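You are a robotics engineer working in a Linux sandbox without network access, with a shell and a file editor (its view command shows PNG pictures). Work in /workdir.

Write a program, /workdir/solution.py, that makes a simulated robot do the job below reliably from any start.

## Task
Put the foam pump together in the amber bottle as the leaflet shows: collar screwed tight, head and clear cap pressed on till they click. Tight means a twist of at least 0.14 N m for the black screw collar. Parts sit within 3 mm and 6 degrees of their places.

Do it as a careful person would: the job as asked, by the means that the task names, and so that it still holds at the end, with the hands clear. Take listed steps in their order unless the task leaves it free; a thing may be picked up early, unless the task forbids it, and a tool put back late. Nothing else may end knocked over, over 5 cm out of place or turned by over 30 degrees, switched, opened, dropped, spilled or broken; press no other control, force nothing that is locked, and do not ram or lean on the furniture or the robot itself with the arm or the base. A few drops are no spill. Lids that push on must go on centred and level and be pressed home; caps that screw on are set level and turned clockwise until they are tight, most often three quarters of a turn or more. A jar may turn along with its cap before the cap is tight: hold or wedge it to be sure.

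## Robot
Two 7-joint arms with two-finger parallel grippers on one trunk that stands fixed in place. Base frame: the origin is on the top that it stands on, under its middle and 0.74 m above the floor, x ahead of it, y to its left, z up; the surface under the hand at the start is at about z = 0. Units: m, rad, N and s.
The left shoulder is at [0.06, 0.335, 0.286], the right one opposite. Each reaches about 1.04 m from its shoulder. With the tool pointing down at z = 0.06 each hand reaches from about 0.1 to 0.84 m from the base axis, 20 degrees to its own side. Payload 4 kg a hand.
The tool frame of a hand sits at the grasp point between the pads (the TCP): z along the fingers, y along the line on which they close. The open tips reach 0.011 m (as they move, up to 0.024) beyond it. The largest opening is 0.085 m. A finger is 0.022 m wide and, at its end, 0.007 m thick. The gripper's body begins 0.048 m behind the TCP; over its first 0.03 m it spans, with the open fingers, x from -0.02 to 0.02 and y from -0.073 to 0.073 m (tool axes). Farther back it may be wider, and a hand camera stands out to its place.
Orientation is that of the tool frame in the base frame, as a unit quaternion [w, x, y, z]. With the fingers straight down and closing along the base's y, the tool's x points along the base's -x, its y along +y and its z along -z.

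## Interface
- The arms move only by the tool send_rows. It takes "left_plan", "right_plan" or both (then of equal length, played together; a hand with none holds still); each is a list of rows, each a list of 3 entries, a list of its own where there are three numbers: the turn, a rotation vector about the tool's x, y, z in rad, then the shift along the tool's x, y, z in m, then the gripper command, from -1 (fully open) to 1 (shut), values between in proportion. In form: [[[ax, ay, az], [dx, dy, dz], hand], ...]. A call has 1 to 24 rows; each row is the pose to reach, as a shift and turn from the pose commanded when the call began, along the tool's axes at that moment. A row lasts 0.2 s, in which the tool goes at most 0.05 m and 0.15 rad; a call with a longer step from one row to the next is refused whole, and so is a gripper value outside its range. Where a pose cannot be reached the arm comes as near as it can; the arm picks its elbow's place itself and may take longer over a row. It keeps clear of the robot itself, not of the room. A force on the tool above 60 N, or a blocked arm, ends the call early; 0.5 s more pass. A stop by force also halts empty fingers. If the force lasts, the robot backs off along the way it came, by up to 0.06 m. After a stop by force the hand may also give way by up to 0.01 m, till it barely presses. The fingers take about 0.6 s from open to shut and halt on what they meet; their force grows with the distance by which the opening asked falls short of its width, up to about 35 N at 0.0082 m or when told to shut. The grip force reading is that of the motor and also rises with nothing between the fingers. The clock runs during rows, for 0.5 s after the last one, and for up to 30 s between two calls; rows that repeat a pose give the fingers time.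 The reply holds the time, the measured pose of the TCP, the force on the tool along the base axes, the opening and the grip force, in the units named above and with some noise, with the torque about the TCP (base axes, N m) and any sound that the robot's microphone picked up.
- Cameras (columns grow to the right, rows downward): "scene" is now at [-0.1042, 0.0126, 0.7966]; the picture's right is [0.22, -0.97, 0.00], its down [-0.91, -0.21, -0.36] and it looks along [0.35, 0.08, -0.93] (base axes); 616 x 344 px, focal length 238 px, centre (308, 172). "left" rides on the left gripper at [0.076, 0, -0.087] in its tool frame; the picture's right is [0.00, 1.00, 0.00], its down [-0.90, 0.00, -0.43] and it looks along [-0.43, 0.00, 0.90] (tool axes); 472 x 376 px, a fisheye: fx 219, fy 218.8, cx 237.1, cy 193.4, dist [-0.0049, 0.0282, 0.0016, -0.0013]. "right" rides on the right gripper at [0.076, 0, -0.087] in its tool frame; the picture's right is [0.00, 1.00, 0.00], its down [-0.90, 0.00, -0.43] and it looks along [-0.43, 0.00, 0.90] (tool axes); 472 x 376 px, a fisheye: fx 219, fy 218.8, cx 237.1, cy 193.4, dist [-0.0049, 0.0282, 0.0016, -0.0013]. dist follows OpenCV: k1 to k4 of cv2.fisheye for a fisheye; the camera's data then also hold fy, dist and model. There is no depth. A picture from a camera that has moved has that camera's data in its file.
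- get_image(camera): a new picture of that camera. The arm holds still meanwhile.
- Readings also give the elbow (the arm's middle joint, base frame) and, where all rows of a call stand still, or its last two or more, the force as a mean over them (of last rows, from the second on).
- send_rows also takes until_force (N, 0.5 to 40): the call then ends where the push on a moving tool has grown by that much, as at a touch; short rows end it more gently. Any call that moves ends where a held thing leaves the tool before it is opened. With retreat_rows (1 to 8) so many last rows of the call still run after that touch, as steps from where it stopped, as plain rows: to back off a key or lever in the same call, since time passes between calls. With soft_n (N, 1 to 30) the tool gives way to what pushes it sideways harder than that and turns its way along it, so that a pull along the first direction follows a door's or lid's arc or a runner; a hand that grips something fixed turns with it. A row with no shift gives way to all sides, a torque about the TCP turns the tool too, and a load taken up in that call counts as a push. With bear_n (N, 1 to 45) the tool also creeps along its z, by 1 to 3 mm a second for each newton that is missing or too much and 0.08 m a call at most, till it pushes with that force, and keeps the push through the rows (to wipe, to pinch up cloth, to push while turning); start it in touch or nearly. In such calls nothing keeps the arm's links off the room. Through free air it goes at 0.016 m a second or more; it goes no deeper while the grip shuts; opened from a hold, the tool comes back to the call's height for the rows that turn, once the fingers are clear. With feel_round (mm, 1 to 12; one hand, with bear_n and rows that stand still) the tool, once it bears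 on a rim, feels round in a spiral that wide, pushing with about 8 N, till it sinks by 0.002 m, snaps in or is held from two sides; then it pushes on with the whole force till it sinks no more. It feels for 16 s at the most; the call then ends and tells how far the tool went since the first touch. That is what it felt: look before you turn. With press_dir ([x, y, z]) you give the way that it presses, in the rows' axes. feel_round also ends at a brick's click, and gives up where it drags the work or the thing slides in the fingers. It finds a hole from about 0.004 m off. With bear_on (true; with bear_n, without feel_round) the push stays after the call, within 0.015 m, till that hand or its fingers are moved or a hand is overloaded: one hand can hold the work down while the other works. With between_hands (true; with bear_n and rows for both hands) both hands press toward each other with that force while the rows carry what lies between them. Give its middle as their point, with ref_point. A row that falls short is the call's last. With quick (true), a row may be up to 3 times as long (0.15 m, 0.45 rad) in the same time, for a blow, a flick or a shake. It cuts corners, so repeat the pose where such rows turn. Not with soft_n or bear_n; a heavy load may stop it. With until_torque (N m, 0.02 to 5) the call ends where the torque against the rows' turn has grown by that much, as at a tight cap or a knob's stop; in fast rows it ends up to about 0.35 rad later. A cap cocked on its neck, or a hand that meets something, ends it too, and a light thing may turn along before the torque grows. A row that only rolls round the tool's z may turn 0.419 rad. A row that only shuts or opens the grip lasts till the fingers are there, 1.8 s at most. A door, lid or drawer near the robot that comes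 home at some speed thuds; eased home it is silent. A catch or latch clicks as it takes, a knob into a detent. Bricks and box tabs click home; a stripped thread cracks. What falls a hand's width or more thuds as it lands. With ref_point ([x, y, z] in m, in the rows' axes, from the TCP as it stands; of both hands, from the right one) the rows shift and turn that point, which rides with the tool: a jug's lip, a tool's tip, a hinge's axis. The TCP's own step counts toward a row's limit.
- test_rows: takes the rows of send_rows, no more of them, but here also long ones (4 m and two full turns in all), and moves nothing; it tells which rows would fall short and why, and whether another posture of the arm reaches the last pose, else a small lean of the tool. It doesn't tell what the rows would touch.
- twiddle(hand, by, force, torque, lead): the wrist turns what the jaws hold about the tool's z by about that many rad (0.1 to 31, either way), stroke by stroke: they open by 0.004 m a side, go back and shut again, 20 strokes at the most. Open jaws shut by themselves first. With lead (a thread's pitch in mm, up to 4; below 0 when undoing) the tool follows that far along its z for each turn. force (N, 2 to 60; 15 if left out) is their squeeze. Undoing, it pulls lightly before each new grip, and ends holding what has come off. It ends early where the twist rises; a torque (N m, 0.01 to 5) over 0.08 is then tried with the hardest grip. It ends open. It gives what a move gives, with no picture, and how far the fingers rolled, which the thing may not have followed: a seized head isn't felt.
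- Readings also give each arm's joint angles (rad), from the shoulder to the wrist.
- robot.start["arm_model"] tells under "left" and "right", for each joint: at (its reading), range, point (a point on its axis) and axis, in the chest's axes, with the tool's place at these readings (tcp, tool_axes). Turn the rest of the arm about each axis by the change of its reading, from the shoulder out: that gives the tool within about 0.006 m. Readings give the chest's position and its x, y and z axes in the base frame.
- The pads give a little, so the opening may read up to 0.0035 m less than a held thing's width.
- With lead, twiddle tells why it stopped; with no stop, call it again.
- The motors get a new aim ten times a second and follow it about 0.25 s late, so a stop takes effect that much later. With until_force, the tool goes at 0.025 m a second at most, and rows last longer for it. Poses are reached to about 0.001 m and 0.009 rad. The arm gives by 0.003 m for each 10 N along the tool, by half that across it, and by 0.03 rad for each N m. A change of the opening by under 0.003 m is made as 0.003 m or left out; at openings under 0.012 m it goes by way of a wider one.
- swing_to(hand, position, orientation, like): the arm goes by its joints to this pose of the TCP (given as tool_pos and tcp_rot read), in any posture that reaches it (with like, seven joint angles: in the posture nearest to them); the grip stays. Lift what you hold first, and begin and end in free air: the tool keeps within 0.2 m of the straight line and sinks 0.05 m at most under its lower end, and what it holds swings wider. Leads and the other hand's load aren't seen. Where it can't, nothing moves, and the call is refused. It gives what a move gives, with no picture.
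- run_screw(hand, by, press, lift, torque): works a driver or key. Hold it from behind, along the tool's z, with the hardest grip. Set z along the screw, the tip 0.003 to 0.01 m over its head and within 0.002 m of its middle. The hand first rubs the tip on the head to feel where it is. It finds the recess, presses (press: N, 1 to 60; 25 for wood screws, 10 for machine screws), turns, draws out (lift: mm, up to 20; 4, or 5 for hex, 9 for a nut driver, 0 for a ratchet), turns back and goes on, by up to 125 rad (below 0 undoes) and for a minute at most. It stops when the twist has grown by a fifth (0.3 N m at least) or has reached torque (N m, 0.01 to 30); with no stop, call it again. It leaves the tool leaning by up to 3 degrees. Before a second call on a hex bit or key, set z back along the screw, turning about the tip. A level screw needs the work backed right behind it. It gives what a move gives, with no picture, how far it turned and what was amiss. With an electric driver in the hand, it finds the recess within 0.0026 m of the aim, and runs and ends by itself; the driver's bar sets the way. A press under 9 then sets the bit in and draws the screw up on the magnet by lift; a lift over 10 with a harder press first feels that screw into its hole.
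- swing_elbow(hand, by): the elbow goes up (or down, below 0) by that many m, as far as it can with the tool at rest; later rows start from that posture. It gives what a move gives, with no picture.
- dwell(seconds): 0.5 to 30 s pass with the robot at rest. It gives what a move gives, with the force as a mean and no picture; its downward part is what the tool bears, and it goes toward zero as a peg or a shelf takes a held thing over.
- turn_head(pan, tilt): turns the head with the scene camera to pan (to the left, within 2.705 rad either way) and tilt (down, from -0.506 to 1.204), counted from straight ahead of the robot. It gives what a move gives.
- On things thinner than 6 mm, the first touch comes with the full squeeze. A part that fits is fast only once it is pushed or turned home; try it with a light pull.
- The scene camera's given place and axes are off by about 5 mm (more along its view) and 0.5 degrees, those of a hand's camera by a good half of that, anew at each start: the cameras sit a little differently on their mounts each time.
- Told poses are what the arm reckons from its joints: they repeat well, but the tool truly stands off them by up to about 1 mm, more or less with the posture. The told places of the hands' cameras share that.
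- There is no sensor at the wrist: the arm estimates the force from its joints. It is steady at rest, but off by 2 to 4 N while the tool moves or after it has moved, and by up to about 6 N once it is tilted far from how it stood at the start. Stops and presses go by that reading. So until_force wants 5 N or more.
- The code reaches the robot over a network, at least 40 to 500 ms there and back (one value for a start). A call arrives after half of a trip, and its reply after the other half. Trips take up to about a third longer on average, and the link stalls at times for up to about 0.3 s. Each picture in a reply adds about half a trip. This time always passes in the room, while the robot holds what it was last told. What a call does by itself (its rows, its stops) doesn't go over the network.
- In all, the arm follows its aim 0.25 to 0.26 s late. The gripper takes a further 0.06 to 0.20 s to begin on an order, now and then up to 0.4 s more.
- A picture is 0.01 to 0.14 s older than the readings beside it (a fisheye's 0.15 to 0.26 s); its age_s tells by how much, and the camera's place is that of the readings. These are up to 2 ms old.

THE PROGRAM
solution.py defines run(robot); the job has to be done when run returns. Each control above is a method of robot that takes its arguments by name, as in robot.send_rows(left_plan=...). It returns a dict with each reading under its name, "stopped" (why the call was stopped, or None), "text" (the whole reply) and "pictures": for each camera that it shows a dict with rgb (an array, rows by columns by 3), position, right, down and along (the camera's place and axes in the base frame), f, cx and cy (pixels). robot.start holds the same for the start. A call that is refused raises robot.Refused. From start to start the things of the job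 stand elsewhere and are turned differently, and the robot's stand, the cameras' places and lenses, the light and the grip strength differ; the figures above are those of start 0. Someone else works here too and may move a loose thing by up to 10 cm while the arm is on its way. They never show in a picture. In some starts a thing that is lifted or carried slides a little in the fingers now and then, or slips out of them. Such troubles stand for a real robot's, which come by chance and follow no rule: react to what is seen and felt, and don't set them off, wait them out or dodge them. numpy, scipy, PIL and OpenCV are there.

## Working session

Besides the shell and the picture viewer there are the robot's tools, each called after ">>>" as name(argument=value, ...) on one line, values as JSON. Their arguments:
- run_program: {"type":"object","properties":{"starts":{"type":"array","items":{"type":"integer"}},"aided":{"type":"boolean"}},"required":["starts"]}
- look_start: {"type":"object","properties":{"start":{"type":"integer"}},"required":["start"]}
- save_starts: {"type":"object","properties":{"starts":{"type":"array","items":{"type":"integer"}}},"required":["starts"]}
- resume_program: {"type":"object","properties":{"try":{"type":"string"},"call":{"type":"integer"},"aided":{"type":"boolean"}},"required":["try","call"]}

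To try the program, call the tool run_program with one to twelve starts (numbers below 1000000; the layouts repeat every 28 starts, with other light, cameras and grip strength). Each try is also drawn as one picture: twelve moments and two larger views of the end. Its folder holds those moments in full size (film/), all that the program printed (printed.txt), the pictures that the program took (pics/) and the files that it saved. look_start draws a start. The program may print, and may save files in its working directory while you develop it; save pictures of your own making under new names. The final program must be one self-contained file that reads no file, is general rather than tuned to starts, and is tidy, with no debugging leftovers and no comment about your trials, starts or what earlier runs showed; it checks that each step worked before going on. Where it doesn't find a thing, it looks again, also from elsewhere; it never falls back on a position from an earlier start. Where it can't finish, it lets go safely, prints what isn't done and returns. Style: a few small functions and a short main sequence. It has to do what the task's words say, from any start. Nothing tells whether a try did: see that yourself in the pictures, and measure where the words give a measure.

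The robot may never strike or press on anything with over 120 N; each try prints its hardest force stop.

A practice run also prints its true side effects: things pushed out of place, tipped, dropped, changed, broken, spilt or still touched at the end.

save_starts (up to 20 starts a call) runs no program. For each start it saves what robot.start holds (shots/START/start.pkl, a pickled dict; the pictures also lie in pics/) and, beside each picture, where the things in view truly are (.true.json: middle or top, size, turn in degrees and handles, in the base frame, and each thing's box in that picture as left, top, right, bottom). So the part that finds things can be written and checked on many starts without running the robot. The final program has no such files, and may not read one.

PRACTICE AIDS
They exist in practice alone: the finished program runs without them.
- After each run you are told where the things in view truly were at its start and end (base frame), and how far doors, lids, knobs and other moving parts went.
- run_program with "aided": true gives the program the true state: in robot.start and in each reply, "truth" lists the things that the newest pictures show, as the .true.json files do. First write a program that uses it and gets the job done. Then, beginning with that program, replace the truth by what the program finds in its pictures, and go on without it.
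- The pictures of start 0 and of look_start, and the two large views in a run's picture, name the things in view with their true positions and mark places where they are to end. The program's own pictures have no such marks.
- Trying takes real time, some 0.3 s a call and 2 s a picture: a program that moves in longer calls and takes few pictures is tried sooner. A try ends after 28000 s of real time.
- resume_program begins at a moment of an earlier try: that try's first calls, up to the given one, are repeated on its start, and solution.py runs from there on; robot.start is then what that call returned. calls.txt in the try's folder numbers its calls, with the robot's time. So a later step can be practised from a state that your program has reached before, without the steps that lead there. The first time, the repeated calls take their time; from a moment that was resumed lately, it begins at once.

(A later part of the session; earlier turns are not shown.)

```bash
cd /workdir && cat src/f_bench.py src/g_watch.py
```

```text
# ---------------------------------------------------------------- the two arms in the room

def best_of(options, count):
    """The cheapest of the first few options that exist; an option begins with its cost."""
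    return min(itertools.islice(filter(None, options), count), key=lambda option: option[0], default=None)


class Bench:
    """The arms, what is known of the room and the things, and moves that keep clear of them."""

    def __init__(self, robot):
        self.robot, self.arms = robot, [Arm(robot, "left"), Arm(robot, "right")]
        self.room, self.table = list(TABLE), None
        self.places, self.parking = {}, {}
        self.fitted = {}      # the parts in the bottle, with the heights of their feet

    def other(self, arm):
        return self.arms[arm is self.arms[0]]

    def clicks(self):
        return sum(arm.clicks for arm in self.arms)

    def stack(self):
        """The bottle and the parts put in so far, in the bottle's frame."""
        return BOTTLE.solids + SHOULDER + [solid for part, height in self.fitted.items() for solid in moved(pose(height * Z), part.solids)]

    def things(self, *without):
        shapes = {BOTTLE: self.stack(), LEAFLET: EASEL}
        return [solid for thing, place in self.places.items() if thing not in without for solid in moved(place, shapes.get(thing, thing.solids))]

    def solids(self, *without):
        return self.room + self.things(*without)

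    def reach(self, arm, tools, solids, other=None):
        """Cost and posture for the first of some tool poses, such that the rest follow from it by short moves."""
        first = q = arm.chain.postures(tools[0])
        if not len(first):
            return None
        other = self.parked_balls(self.other(arm)) if other is None else other
        bulk, room, slack = hand_balls(0.05), np.ones(len(q)), np.ones(len(q))
        for tool in tools:
            q, there = arm.chain.follow(q, tool)
            room = np.minimum(room, np.where(there, arm.clearance(q, solids, other, bulk[bulk[:, 3] > 0.02]), -1))
            slack = np.minimum(slack, arm.chain.slack(q))
            good = (room > 0.003) & (slack > 0.04)
            first, q, room, slack = first[good], q[good], room[good], slack[good]
            if not len(q):
                return None
        travel = norm((first - arm.q) * JOINT_WEIGHTS, axis=1)
        cost = 0.12 * travel + 25 * np.maximum(0, 0.04 - room) + 3 * np.maximum(0, 0.3 - slack) + 2 * np.maximum(0, 0.4 - np.abs(q[:, 5]))
        return cost.min(), first[cost.argmin()]

    def clearance(self, arm):
        solids, other, hand = self.solids(), self.other(arm).balls(), arm.hand()
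        return lambda q: arm.clearance(q, solids, other, hand)

    def way(self, arm, q, margins=(0.025, 0.018, 0.012, 0.008), rounds=60):
        return next(filter(None, (route(arm.chain, arm.q, q, self.clearance(arm), margin, rounds) for margin in margins)), [])

    def go(self, arm, q):
        """Swing an arm to a posture by a free way, found anew where the arm leaves the planned one."""
        target = arm.chain.forward(q[None])[0][0]
        for attempt in range(4):
            if attempt:
                side = arm.chain.within(arm.q + 0.25 * random.standard_normal((40, 7)))
                all(map(arm.swing, self.way(arm, side[self.clearance(arm)(side).argmax()], rounds=10)))
            all(map(arm.swing, self.way(arm, q)))
            if np.abs(arm.tool - target).max() < 0.02:
                return
        raise Trouble(f"no free way for the {arm.side} arm")

    def furnish(self, table):
        """Take the room from the table's outline: an edge far from the arms' bases stands at a wall with a shelf."""
        self.table, (frame, half) = block(table, [0.8, 1.22, 1]), (table, TOP.solids[0][1])
        for axis, sign in itertools.product((0, 1), (1, -1)):
            out = sign * frame[:3, axis]
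            edge, facing = frame[:3, 3] @ out + half[axis], turn(Z, np.arctan2(out[1], out[0]))
            self.room.append(block(facing @ pose([edge + 0.95, 0, 0]), [1, 6, 6]))
            if min(edge - base[:3, 3] @ out for base, _ in ARM_BASES) > 0.15:
                fixtures = block(facing @ pose([edge + 0.5, 0, 0]), [1, 6, 6]), block(facing @ pose([edge + 0.3, 0, 1.645]), [1, 6, 2])
                self.room += [solid for solid in fixtures if min(gap(arm.balls(), [solid]) for arm in self.arms) > -0.025]
        for arm in self.arms:
            if distance(arm.chain.points[3], self.room) < 0.08:
                (arm.chain.high if arm.q[1] < 0 else arm.chain.low)[1] = 0

    def choose_parking(self, arm):
        """A roomy, compact posture away from the work, and easy to get to from the way the arm stands."""
        q = arm.chain.within(arm.q + random.standard_normal((5000, 7)) * [0.9, 0.5, 0.8, 0.5, 0.5, 0.5, 0])
        tool, joints, _ = arm.chain.forward(q)
        balls = np.concatenate([link_balls(tool, joints), tool[:, None, :, 3] * [1, 1, 1, 0.05]], 1)
        span = norm(balls[..., :2] - arm.chain.points[0][:2], axis=2).max(1)
        fit = (span < 0.42) & (balls[..., 2].min(1) > 0.22) & (balls[..., 2].max(1) < 0.8) & (tool[:, 2, 3] < 0.6)
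        q, balls = q[fit], balls[fit]
        room = arm.clearance(q, self.solids(), self.other(arm).balls(), hand_balls(OPEN))
        work = (self.places[BOARD][:3, 3] + self.places[BOTTLE][:3, 3]) / 2
        away = np.minimum(distance(balls[..., :3], [rod(work, work + 0.6 * Z, 0)]), 0.5)
        merit = away.mean(1) + away[:, 4:].min(1) + 10 * np.minimum(room, 0.04) - 0.05 * norm(q - arm.q, axis=1)
        self.parking[arm] = next((own for own in q[np.argsort(-merit)[:30]] if self.way(arm, own, [0.02], 5)), arm.q)

    def parked_balls(self, arm):
        tool, joints, _ = arm.chain.forward(self.parking[arm][None])
        return np.vstack([link_balls(tool, joints)[0], carry(tool[0], hand_balls(OPEN))])

    def parked(self, arm):
        return np.abs(arm.q - self.parking[arm]).max() < 0.2

    def park(self, arm):
        if not self.parked(arm):
            self.go(arm, self.parking[arm])

    def send(self, arm, q):
        """Bring one arm to a posture with the other out of its way."""
        self.park(self.other(arm))
        self.go(arm, q)

    def plan_look(self, point, span, earlier=(), leans=(0, 0.6), arms=None):
        """Cost, arm and posture for a clear sight of a point, from another side than the earlier camera places."""
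        solids, screens = self.solids(), [solid for solid in self.things() if norm((solid[0][:3, 3] - point)[:2]) > 0.02]

        def option(arm):
            frame = turn(Z, random.uniform(0, 7)) @ turn(Y, random.uniform(*leans)) @ turn(Z, random.uniform(0, 7))
            eye = point + span * frame[:3, 2]
            tool = pose(eye) @ frame @ TOOL_DOWN @ turn(Y, 0.15) @ pose(-CAMERA_PLACE)
            hidden = first_hit(eye, -frame[None, :3, 2], screens + MAST + ARM_BASES)[0] < span - 0.04
            found = not hidden and gap(carry(tool, arm.hand()), solids + MAST + ARM_BASES) > 0.025 and self.reach(arm, [tool], solids)
            if found and gap(link_balls(*arm.chain.forward(found[1][None])[:2])[0], [rod(eye, point, 0.01)]) > 0:
                alike = sum(max(0, 0.55 - norm(unit(place - point) - frame[:3, 2])) for place in earlier)
                return found[0] + 5 * alike + 0.5 * (not self.parked(self.other(arm))), arm, found[1]
        return best_of((option(arm) for _ in range(150) for arm in arms or self.arms), 16)

    def plan_pick(self, arm, part, grasp):
        tool = self.places[part] @ grasp.tool
        return self.reach(arm, [approach(tool), tool, lifted(tool, self.lift(part))], self.solids(part))

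    def lift(self, part):
        """How far a part has to rise to come free of what it stands on or in."""
        balls, heights = carry(self.places[part], balls_of(part.solids)), np.arange(0.04, 0.14, 0.01)
        free = gap(carry(pose(np.outer(heights, Z)), balls), self.solids(part)) > 0.005
        return heights[np.argmax(free)]

    def plan_put(self, arm, part, grasp, count=24):
        """Cost, posture and the part's pose at its seat."""
        solids, hand = self.solids(part, BOTTLE), hand_balls(grasp.width + 0.008)
        rise = self.hover_height(part)

        def option(yaw):
            seat = lifted(self.places[BOTTLE], part.seat) @ turn(Z, yaw)
            tools = lifted(seat @ grasp.tool, np.array([rise, 0.0, 0.05]))
            found = gap(carry(tools, hand), solids + MAST + ARM_BASES).min() > 0.008 and self.reach(arm, tools, solids)
            return found and (*found, seat)
        return best_of(map(option, around(24)[np.arange(24) * 7 % 24]), count)

    def hover_height(self, part):
        """How far above its seat a part is well clear of the bottle and what sticks out of it."""
        return top_of(self.stack()) + 0.025 - part.seat

    def plan_direct(self, part):
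        """Cost, arm, grasp and posture for taking a part so that it can go straight into the bottle."""
        puts = {}

        def option(grasp, arm):
            pick, key = self.plan_pick(arm, part, grasp), (arm, *np.round(grasp.tool[2, :3], 2))
            if pick and key not in puts:
                puts[key] = self.plan_put(arm, part, grasp, 3)
            return pick and puts[key] and (grasp.cost + pick[0] + puts[key][0], arm, grasp, pick[1])
        choices = grasps(part, self.places[part], self.solids(part), self.stack())
        return best_of((option(grasp, arm) for grasp in choices for arm in self.arms), 8)

    def free_spots(self, part):
        """Free places on the table, best first: roomy, near the bottle and not too near an arm's base."""
        grid = np.stack(np.meshgrid(np.arange(0.1, 0.6, 0.025), np.arange(-0.6, 0.5, 0.025), [0.012]), -1).reshape(-1, 3)
        things = self.solids(part)[1:] + MAST + ARM_BASES
        room = np.minimum(distance(grid[:, None] + np.outer([0, 0.08], Z), things).min(1), -distance(grid, [self.table]))
        spans = np.array([norm((grid - arm.chain.points[0])[:, :2], axis=1) for arm in self.arms])
        cost = 20 * np.maximum(0, 0.11 - room) + norm(grid - self.places[BOTTLE][:3, 3], axis=1)
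        cost += 10 * np.maximum(0, np.abs(spans - 0.46) - 0.17).sum(0) + random.uniform(0, 0.1, len(grid))
        order = np.argsort(cost)
        return grid[order[room[order] > 0.05]][:5] * [1, 1, 0]

    def plan_set_down(self, arm, part, grasp, standing):
        """Cost, posture and the part's pose for setting it on the table, on its foot or else on its side."""
        solids = self.solids(part)
        hand = np.vstack([hand_points(grasp.width), hand_points(grasp.width + 0.012)])

        def option(spot, yaw, rest):
            place = pose(spot) @ turn(Z, yaw) @ rest
            tools = lifted(place @ grasp.tool, np.array([0.05, 0.001]))
            clear = gap(carry(tools, hand), solids + MAST + ARM_BASES).min() > 0.5 * MM
            found = clear and self.reach(arm, tools, solids)
            return found and (*found, place)
        roll = np.arctan2(grasp.tool[0, 1], grasp.tool[1, 1])
        rests = [np.eye(4)] if standing else [lying(part) @ turn(Z, roll + flip) for flip in (0, np.pi)]
        rests = [rest for rest in rests if (rest @ grasp.tool)[2, 2] < -0.2]
        return best_of(itertools.starmap(option, itertools.product(self.free_spots(part), around(12), rests)), 6)

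    def plan_shift(self, part, standing):
        """Cost, arm, grasp and posture for taking a part so that it can be set down in a better way."""
        puts = {}

        def option(grasp, arm):
            pick, key = self.plan_pick(arm, part, grasp), (arm, *np.round(grasp.tool[2], 3))
            if pick and key not in puts:
                puts[key] = self.plan_set_down(arm, part, grasp, standing)
            return pick and puts[key] and (grasp.cost + pick[0] + puts[key][0], arm, grasp, pick[1])
        choices = grasps(part, self.places[part], self.solids(part))
        return best_of((option(grasp, arm) for grasp in choices for arm in self.arms), 4)

    def plan_above(self, arm, height, other=None, count=12):
        """Cost, arm, posture and tool pose for working straight down on the bottle's axis."""
        solids = self.solids(BOTTLE)

        def option(yaw):
            tool = lifted(self.places[BOTTLE], height) @ turn(Z, yaw) @ TOOL_DOWN
            found = self.reach(arm, lifted(tool, np.array([0.04, -0.01])), solids, other)
            return found and (found[0], arm, found[1], tool)
        return best_of(map(option, around(12)[np.arange(12) * 5 % 12]), count)

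    def plan_hold(self, height):
        """Cost, arm, posture and tool pose for holding the bottle from the side so that the other arm can work above it."""
        solids = self.solids(BOTTLE)

        def option(arm, yaw, tilt):
            tool = lifted(self.places[BOTTLE], 0.036) @ turn(Z, yaw) @ turn(Y, tilt) @ TOOL_DOWN @ pose([0, 0, -0.006])
            way = np.array([approach(tool), tool])
            found = gap(carry(way, hand_balls(OPEN)), solids + MAST + ARM_BASES).min() > 0.004 and self.reach(arm, way, solids)
            return found and (found[0] + 3 * (1.4 - tilt), arm, found[1], tool)

        def shared(cost, arm, q, tool):
            tools, joints, _ = arm.chain.forward(arm.chain.follow(q[None], tool)[0])
            above = self.plan_above(self.other(arm), height, link_balls(tools, joints)[0], 4)
            return above and (cost + above[0], arm, q, tool)
        options = filter(None, itertools.starmap(option, itertools.product(self.arms, around(36), (1.4, 1.25))))
        return best_of(itertools.starmap(shared, sorted(options, key=lambda option: option[0])), 6)


# ---------------------------------------------------------------- keeping track of the things

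CONVINCING = {TOP: 0.3, LEAFLET: 0.3, BOARD: 0.08, BOTTLE: 0.08, HEAD: 0.06, GAUZE: 0.02}


def convincing(thing, find):
    return find.quality > CONVINCING.get(thing, 0.1)


def calibrate(arm, picture):
    """Find how the hand's camera sits on its mount from where it sees the open fingers."""
    view = View(picture, np.zeros((0, 4))).within(arm.tool)
    pads = fit([Match(PADS, view, [])], np.eye(4), [0.003, 0.003, 0.003, 0, 0, 0.004], blurs=(BLURS[0], *BLURS))
    arm.camera_error = inv(view.frame) @ inv(pads.place) @ view.frame


def picture_of(bench, camera):
    return bench.robot.get_image(camera=camera)["pictures"][camera]


def view_of(bench, picture, arm=None, loaded=True):
    return View(picture, np.vstack([own.balls(loaded) for own in bench.arms]), arm.camera_error if arm else np.eye(4))


def glance(bench, arm):
    return view_of(bench, picture_of(bench, arm.side), arm)


def look(bench, point, span, count, views=(), leans=(0, 0.6)):
    """Views of a point from several sides, added to those at hand; an arm that holds something does the looking itself."""
    views = list(views)
    for _ in range(count):
        plan = bench.plan_look(point, span, [view.eye for view in views], leans, [arm for arm in bench.arms if arm.part])
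        if plan:
            bench.send(*plan[1:])
            views.append(glance(bench, plan[1]))
    require(views, "no hand can get a sight of the place")
    return views


def matches_of(bench, thing, views, place):
    """The thing as it would show among the others, at about this place or in the open."""
    others, shape = MAST[:3] + ARM_BASES + bench.things(thing), assembly(bench) if thing is BOTTLE else thing
    return [Match(shape, view, others, nearby(others, middle_of(thing, place), 0.04 * (thing is not BOARD))) for view in views]


def assembly(bench):
    """The bottle with what shows of the parts in it, as one thing."""
    frames = [(pose(height * Z), part) for part, height in bench.fitted.items() if part not in (SPRING, CAP)]
    return replace(BOTTLE, solids=BOTTLE.solids + [solid for frame, part in frames for solid in moved(frame, part.solids)],
                   holes=[hole for frame, part in frames[-1:] for hole in moved(frame, part.holes)])


def ground_of(bench):
    return moved(bench.table[0], TOP.solids) + (moved(bench.places[BOARD], BOARD.solids) if BOARD in bench.places else [])


def station_of(bench, part):
    return bench.places[BOARD] @ pose(MM * np.array(STATIONS[part]))


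def scan_room(bench):
    """Find the table, the leaflet, the board and roughly the bottle with the head's camera, and with more views where it takes them."""
    views = [view_of(bench, bench.robot.start["pictures"][arm.side], arm) for arm in bench.arms]
    places, others = {}, MAST[:3] + ARM_BASES
    for pans, tilt in (((-0.9, 0.9, 0), 1.2), ((-1.6, -0.45, 0.45), 1.0), ((-1.2, 1.3, 0), 0.8)):
        for pan in pans:
            bench.robot.turn_head(pan=pan, tilt=tilt)
            views.insert(0, view_of(bench, picture_of(bench, "scene")))
        for thing in (thing for thing in (TOP, LEAFLET, BOARD, BOTTLE) if thing not in places):
            matches = [Match(thing, view, others) for view in (views if thing is LEAFLET else views[:-2])]
            ground = moved(places[TOP], TOP.solids) if TOP in places else TABLE
            find = search(matches, 0.2 * X, 0.8, ground, count=2 if thing is TOP else 5, blurs=BLURS[:2])
            if convincing(thing, find):
                places[thing] = find.place
                others = others + moved(find.place, {TOP: [], LEAFLET: EASEL}.get(thing, thing.solids))
        if len(places) == 4:
            bench.furnish(places.pop(TOP))
            bench.places = places
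            return
    raise Trouble("the table, the leaflet, the board and the bottle are not all in sight")


def spot_board(bench, views, shift=0.003):
    """Refit the board, either way round, and seek it anew if it is not where it was; the parts on its stations go with it."""
    last = bench.places[BOARD]
    matches = matches_of(bench, BOARD, views, last)
    find = fit(matches, last, freedom(BOARD, shift, 3 * shift), blurs=(BLURS[0], *BLURS))
    if shift > 0.005 or not convincing(BOARD, find) and find.length > 300:
        start = find if convincing(BOARD, find) else search(matches, last[:3, 3], 0.15, TABLE)
        find = best_finds([fit(matches, start.place @ turn(Z, yaw), freedom(BOARD, 0.004, 0.01)) for yaw in (0, np.pi)], 1)[0]
    if convincing(BOARD, find) and find.length > 300:
        for thing, place in bench.places.items():
            if distance(middle_of(thing, place) * [1, 1, 0], moved(last, BOARD.solids)) < MM:
                bench.places[thing] = find.place @ inv(last) @ place


def spot(bench, thing, views, centre, radius):
    """Seek the bottle or a part in these views, on its station and on the ground within a circle; tell whether it is there."""
    ground, station = ground_of(bench), station_of(bench, thing) if thing in PARTS else pose(Z)
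    matches = matches_of(bench, thing, views, station)
    find = search(matches, centre, radius, ground, count=3)
    find.place = rested(thing, find.place, ground)
    home = fit(matches, station, freedom(BOARD, 0.7 * MM, 0), blurs=BLURS[1:], rounds=3)
    find = home if home.score > 0.85 * find.score else find
    if convincing(thing, find):
        bench.places[thing] = find.place
    return convincing(thing, find)


def survey(bench):
    """Find the board, the bottle and the parts from above, keeping clear of where they may stand."""
    board, known, tube = bench.places[BOARD], bench.room, MM * np.r_[STATIONS[BARREL][:2], 0]
    bench.room = known + [block(board, [0.6, 0.4, 0.14])] + moved(board, [rod(side * tube, side * tube + 0.135 * Z, 0.022) for side in (1, -1)])
    views = [view for x in (0.15, 0, -0.15) for view in look(bench, (board @ [x, 0, 0.03, 1])[:3], 0.27, 2)]
    bench.room = known
    spot_board(bench, views, 0.008)
    for thing in (BOTTLE, SEAL, GAUZE, COLLAR, PISTON, BARREL, HEAD, CAP, SPRING):
        spot(bench, thing, views, board[:3, 3], 0.35)


def locate(bench, thing):
    """Find the bottle or a part where it was last seen, else from farther off all over the table."""
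    centre = middle_of(thing, bench.places[thing] if thing in bench.places else station_of(bench, thing)) * [1, 1, 0]
    height = (0.09 if thing is BOTTLE else 0.03) * Z
    with suppress(Trouble):
        views = look(bench, centre + height, 0.2, 2)
        spot_board(bench, views)
        if spot(bench, thing, views, centre, 0.13):
            return
    for step in (0.1, 0.25):
        for point in centre + step * heading(around(4) + random.uniform(0, 2)):
            with suppress(Trouble):
                if distance(point, [bench.table]) < 0 and spot(bench, thing, look(bench, point, 0.3, 2), point, 0.2):
                    near = middle_of(thing, bench.places[thing]) * [1, 1, 0]
                    if spot(bench, thing, look(bench, near + height, 0.2, 2), near, 0.03):
                        return
    raise Trouble(f"the {thing.name} is nowhere to be seen")


def confirm(bench, thing, views):
    """Correct the place of a thing along the ground from fresh views, as far as they show it; it must not have gone."""
    place = bench.places[thing]
    find = fit(matches_of(bench, thing, views, place), place, [0.0015, 0.0015, 0, 0, 0, 0.03 * (abs(place[2, 2]) < 0.9)], blurs=BLURS[1:])
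    if find.length > 60:
        require(convincing(thing, find), f"the {thing.name} is no longer where it was")
        bench.places[thing] = find.place


def check_hold(bench, arm, picture):
    """Correct how the part sits between the fingers from the hand's picture."""
    matches = [Match(arm.part, view_of(bench, picture, arm, loaded=False).within(arm.tool), [])]
    firm = fit(matches, inv(arm.grasp.tool), [MM, 0.3 * MM, 0, 0, 0.01, 0], blurs=BLURS[1:])
    slid = best_finds([fit(matches, firm.place, [0.004, 0, 0.004, 0, 0.12, 0], blurs=(BLURS[1], *BLURS[1:])) for _ in range(3)], 1)[0]
    find = slid if slid.quality > firm.quality + 0.05 else firm
    if convincing(arm.part, find):
        arm.grasp.tool = inv(find.place)


def spot_fitted(bench, part, views):
    """The best find of a part at the top of the stack, seated or cocked."""
    guess = lifted(bench.places[BOTTLE], bench.fitted[part])
    below = moved(bench.places[BOTTLE], bench.stack()[:-len(part.solids)])
    matches = [Match(part, view, MAST[:3] + ARM_BASES + bench.things(BOTTLE), below) for view in views]
    starts = [guess @ turn(Z, yaw) for yaw in around(8 if part is HEAD else 1)]
    finds = [fit(matches, start, [MM, MM, 0.002, 0.02, 0.02, 0.3 * (part is HEAD)], blurs=BLURS[1:]) for start in starts]
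    if best_finds(finds, 1)[0].quality < 0.15:
        finds += [fit(matches, lifted(guess, rise), [0.003, 0.003, 0.004, 0.15, 0.15, 0.1], blurs=(BLURS[1], *BLURS[1:])) for rise in np.arange(0, 0.03, 0.004)]
    return best_finds(finds, 1)[0]


def inspect(bench, part):
    """Make sure from two sides, in doubt from two more, that a part sits in the bottle; tell how far above its seat."""
    views, leans = [], (0.1, 0.35) if part is SPRING else (0.4, 0.9)
    for _ in range(2):
        views = look(bench, bench.places[BOTTLE][:3, 3] + (part.seat + part.height - 0.02) * Z, 0.18, 2, views, leans)
        confirm(bench, BOTTLE, views)
        find = spot_fitted(bench, part, views)
        top = (inv(bench.places[BOTTLE]) @ find.place @ [0, 0, part.height, 1])[:3] - (part.seat + part.height) * Z
        if part is SPRING or convincing(part, find) and norm(top[:2]) < 0.004 and -0.005 < top[2] < part.proud + 0.004 and find.place[2, 2] > 0.98:
            return top[2]
    del bench.fitted[part]
    bench.places[part] = find.place if convincing(part, find) else bench.places[BOTTLE]
    raise Trouble("it is not in its place")
```

```bash
cd /workdir && cat src/h_task.py dev/aid.py dev/hook.py dev/show.sh dev/rep.py dev/build.sh dev/sub.py
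```

```text
# ---------------------------------------------------------------- handling the parts

TOUCH = 6.0
SQUEEZE = 0.003
TIGHT = 0.3
PECKS = np.vstack([np.zeros(3), 1.3 * MM * heading(around(6)), 2.6 * MM * heading(around(12))])


def arrive(bench, arm, q, thing, tool):
    """Bring an arm near a thing and look; the tool pose follows the thing to where it now shows."""
    last = bench.places[thing]
    bench.go(arm, q)
    confirm(bench, thing, [glance(bench, arm)])
    return bench.places[thing] @ inv(last) @ tool


def pick(bench, part, arm, grasp, q):
    """Take a part and lift it free."""
    arm.grip(grasp.opening)
    bench.park(bench.other(arm))
    tool = arrive(bench, arm, q, part, bench.places[part] @ grasp.tool)
    arm.move(approach(tool))
    if part is SEAL and not arm.move(lifted(tool, -0.005), 0.003, TOUCH) and arm.tool[2, 3] < tool[2, 3] + 0.002:
        tool = lifted(arm.aim, 0.7 * MM)      # just clear of the peg inside the ring
    arm.move(tool, 0.004, None if part is SEAL else TOUCH)
    if norm(arm.tool[:3, 3] - tool[:3, 3]) < 0.002:
        arm.grip(grasp.width - SQUEEZE)
    if not (arm.holding() and arm.width < grasp.width + 0.003):
        arm.grip(grasp.opening)
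        arm.move(approach(tool))
        raise Trouble("the fingers did not get hold of it")
    arm.move(lifted(arm.aim, bench.lift(part)), 0.008)
    arm.part, arm.grasp = part, grasp
    del bench.places[part]


def let_go(arm):
    """Open the fingers and draw them back along themselves."""
    arm.part = None
    arm.grip(arm.grasp.opening)
    arm.move(arm.aim @ pose(-0.045 * Z), 0.008)


def set_down(bench, arm, stances=(True, False)):
    """Put what the arm holds on a free place on the table, standing if it can, else lying."""
    plan = next(filter(None, (bench.plan_set_down(arm, arm.part, arm.grasp, standing) for standing in stances)), None)
    require(plan, "there is no way to set it down")
    bench.send(arm, plan[1])
    arm.move(lifted(plan[2] @ arm.grasp.tool, -MM), 0.003, TOUCH)
    bench.places[arm.part] = plan[2]
    let_go(arm)


def fetch(bench, part):
    """The arm that holds the part so that it can go in; a part that lies awkwardly is first set down in a better way."""
    for _ in range(3):
        if part not in bench.places or part is BARREL or bench.places[part][2, 3] < 0.08:
            locate(bench, part)
        plan = bench.plan_direct(part)
        if plan:
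            pick(bench, part, *plan[1:])
            return plan[1]
        plan, standing = next(((plan, standing) for standing in (True, False) for plan in [bench.plan_shift(part, standing)] if plan), (None, None))
        require(plan, "neither hand can get at it")
        pick(bench, part, *plan[1:])
        set_down(bench, plan[1], [standing])
    raise Trouble("it keeps lying awkwardly")


def feel_in(arm, tool, push):
    """Lower the held part till the tool is at this pose; where it is stopped short, lift it a little and try beside."""
    centre, least, peck, height = np.zeros(3), np.inf, 0, arm.aim[2, 3] - tool[2, 3]
    while peck < len(PECKS):
        aim = pose(centre + PECKS[peck]) @ tool
        arm.move(lifted(aim, height))
        arm.move(lifted(aim, -0.002), 0.003, push)
        short = arm.tool[2, 3] - tool[2, 3]
        if not arm.holding() or short < 0.0025:
            return arm.holding()
        if short < least - 0.002:
            centre, least, peck = centre + PECKS[peck], short, 0
        peck, height = peck + 1, short + 0.002
        arm.move(lifted(aim, height))
    return False


def turn_toward(frame, other):
    """The turn about its z that brings a frame nearest to another."""
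    axes = frame[:3, :3].T @ other[:3, :3]
    return np.arctan2(axes[1, 0] - axes[0, 1], axes[0, 0] + axes[1, 1])


def put(bench, arm):
    """Carry the held part over the bottle, feel it into its place and let go."""
    part, plan = arm.part, bench.plan_put(arm, arm.part, arm.grasp)
    require(plan, "the hand can't bring it to the bottle")
    bench.send(arm, plan[1])
    require(arm.holding(), "it slipped out of the fingers")
    picture = picture_of(bench, arm.side)
    if part is not SPRING:
        check_hold(bench, arm, picture)
    confirm(bench, BOTTLE, [view_of(bench, picture, arm)])
    seat = lifted(bench.places[BOTTLE], part.seat) @ turn(Z, turn_toward(bench.places[BOTTLE], arm.aim @ inv(arm.grasp.tool)))
    above = release_height(part, arm.grasp.width, arm.grasp.tool, bench.stack(), 0)
    require(above < np.inf, "it has slid too far in the fingers")
    hover = lifted(seat @ arm.grasp.tool, bench.hover_height(part))
    arm.move(hover)
    if not feel_in(arm, lifted(seat @ arm.grasp.tool, part.proud + above), 12 if part is HEAD else TOUCH):
        arm.move(lifted(arm.aim, hover[2, 3] - arm.aim[2, 3]), 0.008)
        raise Trouble("it does not go in" if arm.holding() else "it slipped out of the fingers")
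    let_go(arm)
    bench.fitted[part] = part.seat + part.proud


def screw_tight(bench):
    """Hold the bottle with one hand and turn the collar with the other until it resists."""
    height = bench.fitted[COLLAR] + 0.009 + tip_reach(0.047)
    plan = bench.plan_hold(height)
    require(plan, "neither hand can hold the bottle")
    _, holder, q, tool = plan
    holder.grip(OPEN)
    bench.park(bench.other(holder))
    tool = arrive(bench, holder, q, BOTTLE, tool)
    holder.move(approach(tool))
    try:
        require(holder.move(tool, 0.004, TOUCH), "the hand met something on its way to the bottle")
        holder.grip(0.047)
        require(0.052 < holder.width < 0.06, "the fingers missed the bottle")
        twist_collar(bench, bench.plan_above(bench.other(holder), height, holder.balls()))
    finally:
        holder.grip(OPEN)
        holder.move(approach(tool), 0.008)


def twist_collar(bench, plan):
    require(plan, "the hand can't get above the collar")
    _, arm, q, tool = plan
    arm.grip(0.07)
    tool = arrive(bench, arm, q, BOTTLE, tool)
    arm.move(lifted(tool, 0.04))
    try:
        require(arm.move(tool, 0.004, TOUCH), "the hand met something on its way to the collar")
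        for _ in range(3):
            arm.read(bench.robot.twiddle(hand=arm.side, by=20, force=20, torque=TIGHT, lead=3))
            if arm.reply["stopped"]:
                break
    finally:
        arm.grip(0.07)
        arm.move(lifted(arm.aim, 0.05), 0.008)


def press_home(bench, part):
    """Press on the top of a part with the closed fingers until it clicks."""
    plan = best_of((bench.plan_above(arm, part.seat + part.height + tip_reach(0)) for arm in bench.arms), 2)
    require(plan, "neither hand can get above it")
    _, arm, q, tool = plan
    arm.grip(0)
    bench.park(bench.other(arm))
    tool = arrive(bench, arm, q, BOTTLE, tool)
    for push in (25, 40):
        arm.move(lifted(tool, 0.012))
        arm.move(lifted(tool, -0.03), 0.0015, push)
        if bench.clicks() > (part is CAP):
            break
    rest = arm.tool[2, 3] - tool[2, 3]
    arm.move(lifted(tool, 0.04))
    require(abs(rest) < 0.004, "it does not go home")


def recover(bench):
    """Take stock after a trouble: forget a part that is no longer held and find the bottle again."""
    for arm in bench.arms:
        if arm.part and not arm.holding():
            bench.places[arm.part], arm.part = pose(arm.tool[:3, 3] * [1, 1, 0]), None
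    locate(bench, BOTTLE)


def add(bench, part):
    """Get one part into its place and make it fast, starting over where a step fails."""
    for attempt in range(8):
        try:
            if attempt:
                recover(bench)
            if part not in bench.fitted:
                put(bench, next((arm for arm in bench.arms if arm.part), None) or fetch(bench, part))
            inspect(bench, part)
            if part.proud:
                screw_tight(bench) if part is COLLAR else press_home(bench, part)
                bench.fitted[part] = part.seat
                require(inspect(bench, part) < 0.003, "it is not home")
            return
        except Trouble as trouble:
            print(f"{part.name}: {trouble}")
    raise Trouble(f"gave up on the {part.name}")


def withdraw(bench):
    """Let go of everything and take both hands away."""
    for arm in bench.arms:
        with suppress(Trouble):
            if arm.part:
                set_down(bench, arm)
        with suppress(Trouble):
            if arm in bench.parking:
                bench.park(arm)


def run(robot):
    bench, missing = Bench(robot), list(PARTS)
    try:
        for arm in bench.arms:
            calibrate(arm, robot.start["pictures"][arm.side])
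        scan_room(bench)
        for arm in bench.arms:
            bench.choose_parking(arm)
        survey(bench)
        while missing:
            add(bench, missing[0])
            del missing[0]
    except Trouble as trouble:
        print(trouble)
    withdraw(bench)
    print("Not done: " + ", ".join(part.name for part in missing) if missing else "The pump is put together.")

# ---- dev aids
NAMES = {t.name: t for t in PARTS + [BOTTLE, BOARD, LEAFLET]}
def true_pose(t, head=None):
    thing = NAMES[t['name']]; c = np.array(t['centre']); yaw = np.radians(t['yaw']); tilt = np.radians(t['tilt'])
    if thing in (BOARD, LEAFLET, BOTTLE): return pose(c * [1, 1, 0]) @ turn(Z, yaw)
    if t['tilt'] < 3: F = turn(Z, yaw)
    elif t['tilt'] > 170: F = turn(Z, yaw) @ turn(X, np.pi)
    elif thing is HEAD:
        h = yaw - np.pi / 2 if head is None else head
        F = turn(Z, h) @ turn(Y, tilt) @ turn(Z, np.sign(np.sin(yaw - h)) * np.radians(66))
    else: F = turn(Z, 0. if head is None else head) @ turn(Y, tilt)
    return pose(c) @ F @ pose(-thing.height / 2 * Z)
def true_room(bench, board):
    B = abs(board[1, 0]) < 0.9
    bench.furnish(turn(Z, np.pi / 4) @ pose([0.126, -0.211, 0]) if B else pose([0.336, 0.2, 0]))
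def true_bench(robot, truth, heads={}):
    bench = Bench(robot)
    for t in truth:
        if t['centre'][2] < 0.5 and t['name'] in NAMES: bench.places[NAMES[t['name']]] = true_pose(t, heads.get(t['name']))
    if BOARD not in bench.places:
        s, g = bench.places[SEAL], bench.places[SPRING]
        bench.places[BOARD] = pose((s @ [0.105, 0.04, 0, 1])[:3] * [1, 1, 0], s[:3, :3])
    for part in (SEAL, SPRING, GAUZE):
        bench.places.setdefault(part, bench.places[BOARD] @ pose(MM * np.array(STATIONS[part])))
    true_room(bench, bench.places[BOARD])
    for arm in bench.arms: bench.choose_parking(arm)
    return bench
def said(rep):
    extra = {k: v for k, v in rep.items() if not k.startswith(('left', 'right', 'chest', 'head', 'text', 'pictures', 'truth', 'stopped')) and k != 't'}
    lines = [l for l in rep['text'].split('\n') if not l.startswith(('left', 'right', 'chest', 'head', 't:', 'stopped'))]
    if extra or lines: print('   TEXT:', ' | '.join(lines), extra)
_swing = Arm.swing
def logged_swing(self, q, halvings=3):
    q0 = self.q
    try: ok = _swing(self, q, halvings)
    except Trouble:
        tl = self.chain.forward(np.array([q0, q]))[0]
        print('STOPPED swing', self.side, np.round(q0, 2), np.round(q, 2), np.round(tl[:, :3, 3], 3)); raise
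    if halvings == 3 and (not ok or VERBOSE): print('swing', ok, self.side, np.round(q0, 2).tolist(), np.round(q, 2).tolist(), 'got', np.round(self.q, 2).tolist(), np.round(self.tool[:3, 3], 3), self.reply['t'])
    return ok
Arm.swing = logged_swing
VERBOSE = False

# ---- dev hook: logs beliefs against the truth and keeps replayable records
import pickle, time, traceback, os, zlib
np.set_printoptions(precision=3, suppress=True, linewidth=200)
LOG, RECORDS, TRUTH, STATE = [], [], {}, dict(call=0, t=0., depth=0, bench=None)
SHORT = {t.name: k for k, t in dict(seal=SEAL, barrel=BARREL, spring=SPRING, piston=PISTON, collar=COLLAR, gauze=GAUZE, head=HEAD, cap=CAP, bottle=BOTTLE, board=BOARD, leaflet=LEAFLET).items()}
def log(*a):
    LOG.append('%4d %5.0f ' % (STATE['call'], STATE['t']) + ' ' * STATE['depth'] + ' '.join(map(str, a)))
    with open('log.txt', 'a') as f: f.write(LOG[-1] + '\n')
def mm(v): return '[' + ' '.join('%.1f' % (1000 * x) for x in np.ravel(v)) + ']'
class Spy:
    def __init__(s, robot): s.r, s.start, s.Refused = robot, robot.start, robot.Refused; s.note(robot.start)
    def note(s, rep):
        STATE['t'] = rep.get('t', STATE['t'])
        for t in rep.get('truth') or []:
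            if t['name'] in NAMES and t['centre'][2] < 0.9:
                old = TRUTH.get(t['name']); TRUTH[t['name']] = t
                b = STATE['bench']; held = b and any(a.part is NAMES[t['name']] or norm(a.tool[:3, 3] - t['centre']) < .08 and a.holding() for a in b.arms)
                if old and not held and norm(np.subtract(old['centre'], t['centre'])) > 0.0025: log('  TRUTH moved', SHORT[t['name']], old['centre'], '->', t['centre'], 'tilt', t['tilt'])
    def __getattr__(s, name):
        def call(**k):
            try: rep = getattr(s.r, name)(**k)
            except s.r.Refused as e: STATE['call'] += 1; log('  refused', name, str(e)[:100]); raise
            STATE['call'] += 1; s.note(rep)
            if rep.get('stopped') and 'until_force' not in k or rep.get('stopped') and 'changed by' not in rep['stopped']: log('  STOP', name, rep['stopped'][:200])
            for a in STATE['bench'].arms if STATE['bench'] and 'left_tool_pos' in rep else []:
                t = a.part and next((t for t in rep.get('truth') or [] if t['name'] == a.part.name), None)
                if t:
                    rot = Rotation.from_quat(np.roll(rep[a.side + '_tcp_rot'], -1)).as_matrix()
                    now = np.r_[(np.array(t['centre']) - rep[a.side + '_tool_pos']) @ rot]
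                    if STATE.get('hold') and STATE['hold'][0] is a.grasp and norm(now - STATE['hold'][1]) > .0022:
                        log('  SLID', SHORT[a.part.name], mm(now - STATE['hold'][1]), 'up in tool', rot[2], 'tilt', t['tilt'], 'w', rep[a.side + '_grip_width'], 'in', name); STATE['hold'] = None
                    if not STATE.get('hold') or STATE['hold'][0] is not a.grasp: STATE['hold'] = (a.grasp, now)
            if rep.get('heard'): log('  heard', rep['heard'])
            if name == 'twiddle': log('  twiddle', {a: b for a, b in rep.items() if not a.startswith(('left', 'right', 'chest', 'head', 'text', 'pictures', 'truth'))}, rep[k['hand'] + '_tool_pos'], '|', [l for l in rep['text'].split('\n') if not l.startswith(('left', 'right', 'chest', 'head', 't:'))])
            return rep
        return call
def off(thing, place):
    t = TRUTH.get(thing.name)
    if not t or place is None: return '?'
    if thing is BOARD: return mm((place[:3, 3] - t['centre'])[:2])
    mid = (place @ [0.0035 * (thing is HEAD), 0, thing.height / 2, 1])[:3]
    return mm(mid - t['centre']) + ' tilt %.0f/%d' % (np.degrees(np.arccos(np.clip(place[2, 2], -1, 1))), t['tilt'])
_view_init = View.__init__
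def view_init(s, picture, balls, error=np.eye(4)): _view_init(s, picture, balls, error); s.raw = (picture, balls, error)
View.__init__ = view_init
PICS = {}
def packed(a):
    if isinstance(a, View): return ('view', packed(a.raw[0]), *a.raw[1:])
    if isinstance(a, dict) and 'rgb' in a:
        PICS.setdefault(id(a), (a, len(PICS))); return ('pic', PICS[id(a)][1])
    if isinstance(a, Thing): return ('thing', a.name)
    if isinstance(a, Arm): return ('arm', a.side)
    if isinstance(a, Bench): return ('bench', snapshot(a))
    if isinstance(a, Grasp): return ('grasp', dict(vars(a)))
    if isinstance(a, list): return ('list', [packed(x) for x in a])
    return ('raw', a)
def snapshot(b):
    out = {k: v for k, v in vars(b).items() if k not in ('robot', 'arms', 'places', 'fitted', 'parking')}
    out.update(room=list(b.room), places={k.name: v for k, v in b.places.items()}, fitted={k.name: v for k, v in b.fitted.items()}, parking={a.side: q for a, q in b.parking.items()},
        arms=[dict({k: v for k, v in vars(a).items() if k not in ('robot', 'chain', 'reply')}, part=a.part and a.part.name, grasp=a.grasp and dict(vars(a.grasp)), low=a.chain.low.copy(), high=a.chain.high.copy()) for a in b.arms])
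    return out
FINDS = []
_convincing = convincing
def convincing(thing, find):
    if not FINDS or FINDS[-1] is not find: FINDS.append(find)
    return _convincing(thing, find)
def traced(name, after=None, keep=False, before=None):
    fn = globals()[name]
    def wrapper(*a, **k):
        if isinstance(a[0], Bench): STATE['bench'] = a[0]
        names = ' '.join(SHORT[x.name] if isinstance(x, Thing) else x.side if isinstance(x, Arm) else '' for x in a).strip()
        if keep: RECORDS.append(dict(fn=name, call=STATE['call'], args=[packed(x) for x in a], kw=k, truth=dict(TRUTH)))
        if not after: log(name, names, before(*a) if before else '')
        STATE['depth'] += 1; t0 = time.process_time(); n = len(FINDS); res = 'RAISED'
        try: res = fn(*a, **k); return res
        except Trouble as e:
            if not getattr(e, 'logged', 0): log('TROUBLE', e); e.logged = 1
            raise
        finally:
            STATE['depth'] -= 1
            if after: log(name, names, '->', res if not isinstance(res, (np.ndarray, Find)) else '', ' '.join('q%.2f/%d' % (f.quality, f.length) for f in FINDS[n:]), after(*a), 'cpu %.1f' % (time.process_time() - t0))
    globals()[name] = wrapper
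def grasp_text(b, part, arm, g, q):
    T = b.places[part] @ g.tool
    return 'g%.1f tilt%4.0f vert%3.0f h%3.0f op%2.0f' % (g.cost, np.degrees(np.arctan2(-g.tool[2, 0], -g.tool[2, 2])), np.degrees(np.arccos(min(1, -T[2, 2]))), 1000 * (g.tool @ [0, 0, tip_reach(g.width) - .01, 1])[2], 1000 * (g.opening - g.width) / 2)
for _n in ('survey', 'locate', 'set_down', 'put', 'inspect', 'screw_tight', 'twist_collar', 'press_home', 'recover', 'withdraw'): traced(_n)
traced('add', keep=True)
traced('pick', before=grasp_text)
traced('scan_room', lambda b: ' '.join(off(t, b.places.get(t)) for t in (BOTTLE, BOARD)))
traced('spot_board', lambda b, *a: off(BOARD, b.places[BOARD]) + ' yaw %.1f' % np.degrees(np.arctan2(*b.places[BOARD][1::-1, 0])), True)
traced('spot', lambda b, t, *a: off(t, b.places.get(t)), True)
traced('confirm', lambda b, t, *a: off(t, b.places.get(t)), True)
traced('check_hold', lambda b, arm, *a: off(arm.part, arm.tool @ inv(arm.grasp.tool)), True)
def fitted_text(b, t, *a):
    f = FOUND[-1]; return 'q%.2f/%d ' % (f.quality, f.length) + off(t, f.place) + ' true %s' % (TRUTH.get(t.name) or {}).get('centre')
FOUND = []
_spot_fitted = spot_fitted
def spot_fitted(*a): FOUND.append(_spot_fitted(*a)); return FOUND[-1]
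traced('spot_fitted', fitted_text, True)
_move = Arm.move
def move(s, target, step=0.02, touch=None, **k):
    ok = _move(s, target, step, touch, **k)
    if touch or not ok: log('  move', s.side, 'touch', touch, ok, 'at', mm(s.tool[:3, 3]), 'short', mm(s.tool[:3, 3] - target[:3, 3]), 'F', s.force, 'w', mm(s.width))
    return ok
Arm.move = move
_grip = Arm.grip
def grip(s, opening): _grip(s, opening); log('  grip', s.side, mm(opening), '->', mm(s.width), 'gf', s.reply[s.side + '_grasp_force'], 'F', s.force)
Arm.grip = grip
def logged_swing(self, q, halvings=3):
    q0 = self.q
    try: ok = _swing(self, q, halvings)
    except Trouble:
        log('STOPPED swing', self.side, q0, q, self.chain.forward(np.array([q0, q]))[0][:, :3, 3]); raise
    if halvings == 3 and not ok: log('  swing astray', self.side, q0, q, 'got', self.q)
    return ok
Arm.swing = logged_swing
_run = run
def run(robot):
    try: _run(Spy(robot))
    except Exception: log(traceback.format_exc()); print(traceback.format_exc()[-700:])
    log('END cpu %.0f' % time.process_time())
    print('calls', STATE['call'], 't', STATE['t'], 'cpu %.0f' % time.process_time())
    pics = [dict(p, rgb=cv2.imencode('.png', np.asarray(p['rgb']))[1]) for p, _ in PICS.values()]
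    pickle.dump(dict(records=RECORDS, pics=pics, start={k: v for k, v in robot.start.items() if k != 'pictures'}), open('records.pkl', 'wb'))
#!/bin/bash
# dev/show.sh run from to : compact log
awk -v a=${2:-0} -v b=${3:-9999} '$1>=a && $1<=b' /workdir/runs/$1/log.txt | grep -v "spot_board\| let_go\| locate \| inspect " | sed -E 's/ cpu [0-9.]+//; s/-> None//; s/^ *([0-9]+) +[0-9]+ /\1/; s/ +/ /g; s/F \[[^]]* ([-0-9.]+) ?\]/Fz \1/' | cut -c1-${4:-150}
"""Replay of records: load(run) -> list of records; args(rec) rebuilds bench and views with the current sources."""
import sys, pickle, time, glob, os
exec(''.join(open(f).read() for f in sorted(glob.glob('/workdir/src/[a-z]_*.py'))) + open('/workdir/dev/aid.py').read())
np.set_printoptions(precision=3, suppress=True, linewidth=170)
SHORT = {t.name: k for k, t in dict(seal=SEAL, barrel=BARREL, spring=SPRING, piston=PISTON, collar=COLLAR, gauze=GAUZE, head=HEAD, cap=CAP, bottle=BOTTLE, board=BOARD, leaflet=LEAFLET).items()}
class R: pass
def mm(v): return '[' + ' '.join('%.1f' % (1000 * x) for x in np.ravel(v)) + ']'
class Run:
    def __init__(s, name):
        s.dir = name if os.path.isdir(name) else glob.glob(f'/workdir/runs/{name}')[0]; s.name = os.path.basename(s.dir)
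        d = pickle.load(open(s.dir + '/records.pkl', 'rb')); s.records, s.pics, s.start = d['records'], d['pics'], d['start']
    def pic(s, i): return dict(s.pics[i], rgb=cv2.imdecode(s.pics[i]['rgb'], 1))
    def bench(s, snap):
        r = R(); r.start = s.start; b = Bench(r)
        for k, v in snap.items():
            if k not in ('places', 'fitted', 'parking', 'arms'): setattr(b, k, v)
        b.places = {NAMES[k]: v for k, v in snap['places'].items()}; b.fitted = {NAMES[k]: v for k, v in snap['fitted'].items()}
        b.parking = {a: snap['parking'][a.side] for a in b.arms if a.side in snap['parking']}
        for a, d in zip(b.arms, snap['arms']):
            d = dict(d); a.chain.low, a.chain.high = d.pop('low'), d.pop('high'); vars(a).update(d)
            a.part = NAMES.get(a.part); a.grasp = a.grasp and Grasp(**a.grasp)
        return b
    def args(s, rec):
        box = []
        def un(a):
            k = a[0]
            if k == 'view':
                p = un(a[1]); v = View(p, *a[2:]); v.rgb = p['rgb']; return v
            if k == 'pic': return s.pic(a[1])
            if k == 'thing': return NAMES[a[1]]
            if k == 'arm': return box[0].arms[a[1] == 'right']
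            if k == 'bench': box.append(s.bench(a[1])); return box[0]
            if k == 'grasp': return Grasp(**a[1])
            if k == 'list': return [un(x) for x in a[1]]
            return a[1]
        return [un(a) for a in rec['args']]
    def of(s, fn, thing=None):
        return [r for r in s.records if r['fn'] == fn and (thing is None or subject(r) is thing)]
    def at(s, call, fn=None): return next(r for r in s.records if r['call'] == call and fn in (None, r['fn']))
def subject(rec):
    for a in rec['args']:
        if a[0] == 'thing': return NAMES[a[1]]
    return next((NAMES[a['part']] for a in rec['args'][0][1]['arms'] if a['part']), None)
def off(thing, place, truth):
    t = truth.get(thing.name)
    if not t or place is None: return '?'
    mid = (place @ [0.0035 * (thing is HEAD), 0, thing.height / 2, 1])[:3]
    return mm(mid - t['centre']) + ' tilt %.0f/%d' % (np.degrees(np.arccos(np.clip(place[2, 2], -1, 1))), t['tilt'])
def overlay(view, items, centre=None, half=50, scale=3, rgb=None):
    rgb = view.rgb if rgb is None else rgb
    if centre is None: x0, y0, w, h = 0, 0, rgb.shape[1], rgb.shape[0]
    else: u = view.pixels(np.array([centre]))[0]; x0, y0, w, h = int(u[0]) - half, int(u[1]) - half, 2 * half, 2 * half
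    im = cv2.warpAffine(np.ascontiguousarray(rgb[:, :, ::-1]), np.array([[scale, 0, -x0 * scale], [0, scale, -y0 * scale]], float), (int(w * scale), int(h * scale)), flags=cv2.INTER_CUBIC)
    im = (255 * (im / 255.) ** .8).astype(np.uint8)
    for k, (thing, place) in enumerate(items):
        pts = Match(thing, view, []).outline(place, 0.)[0]
        if not len(pts): continue
        a, b = np.split(view.pixels(pts, place), 2)
        for u in ((a + b) / 2 - [x0, y0]) * scale: cv2.circle(im, (int(u[0] * 16), int(u[1] * 16)), 10, [(0, 255, 0), (255, 0, 255), (0, 255, 255)][k % 3], -1, cv2.LINE_AA, 4)
    return im
def sheet(ims, cols, out='/tmp/m.png'):
    ims = ims + [0 * ims[0]] * (-len(ims) % cols); cv2.imwrite(out, np.vstack([np.hstack(ims[k:k + cols]) for k in range(0, len(ims), cols)]))
def label(im, s): cv2.putText(im, s, (3, 13), 0, 0.45, (0, 255, 255), 1); return im
#!/bin/bash
# usage: dev/build.sh [extra files appended]
cd /workdir && cat src/[a-z]_*.py "$@" > solution.py
def sub(p,a,b,c=1):
    p='/workdir/'+p; s=open(p).read(); assert a in s,(p,a); open(p,'w').write(s.replace(a,b,c))
def between(p,a,b,new):
    p='/workdir/'+p; s=open(p).read(); i=s.index(a); j=s.index(b,i+1) if b else len(s); open(p,'w').write(s[:i]+new+s[j:])
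```

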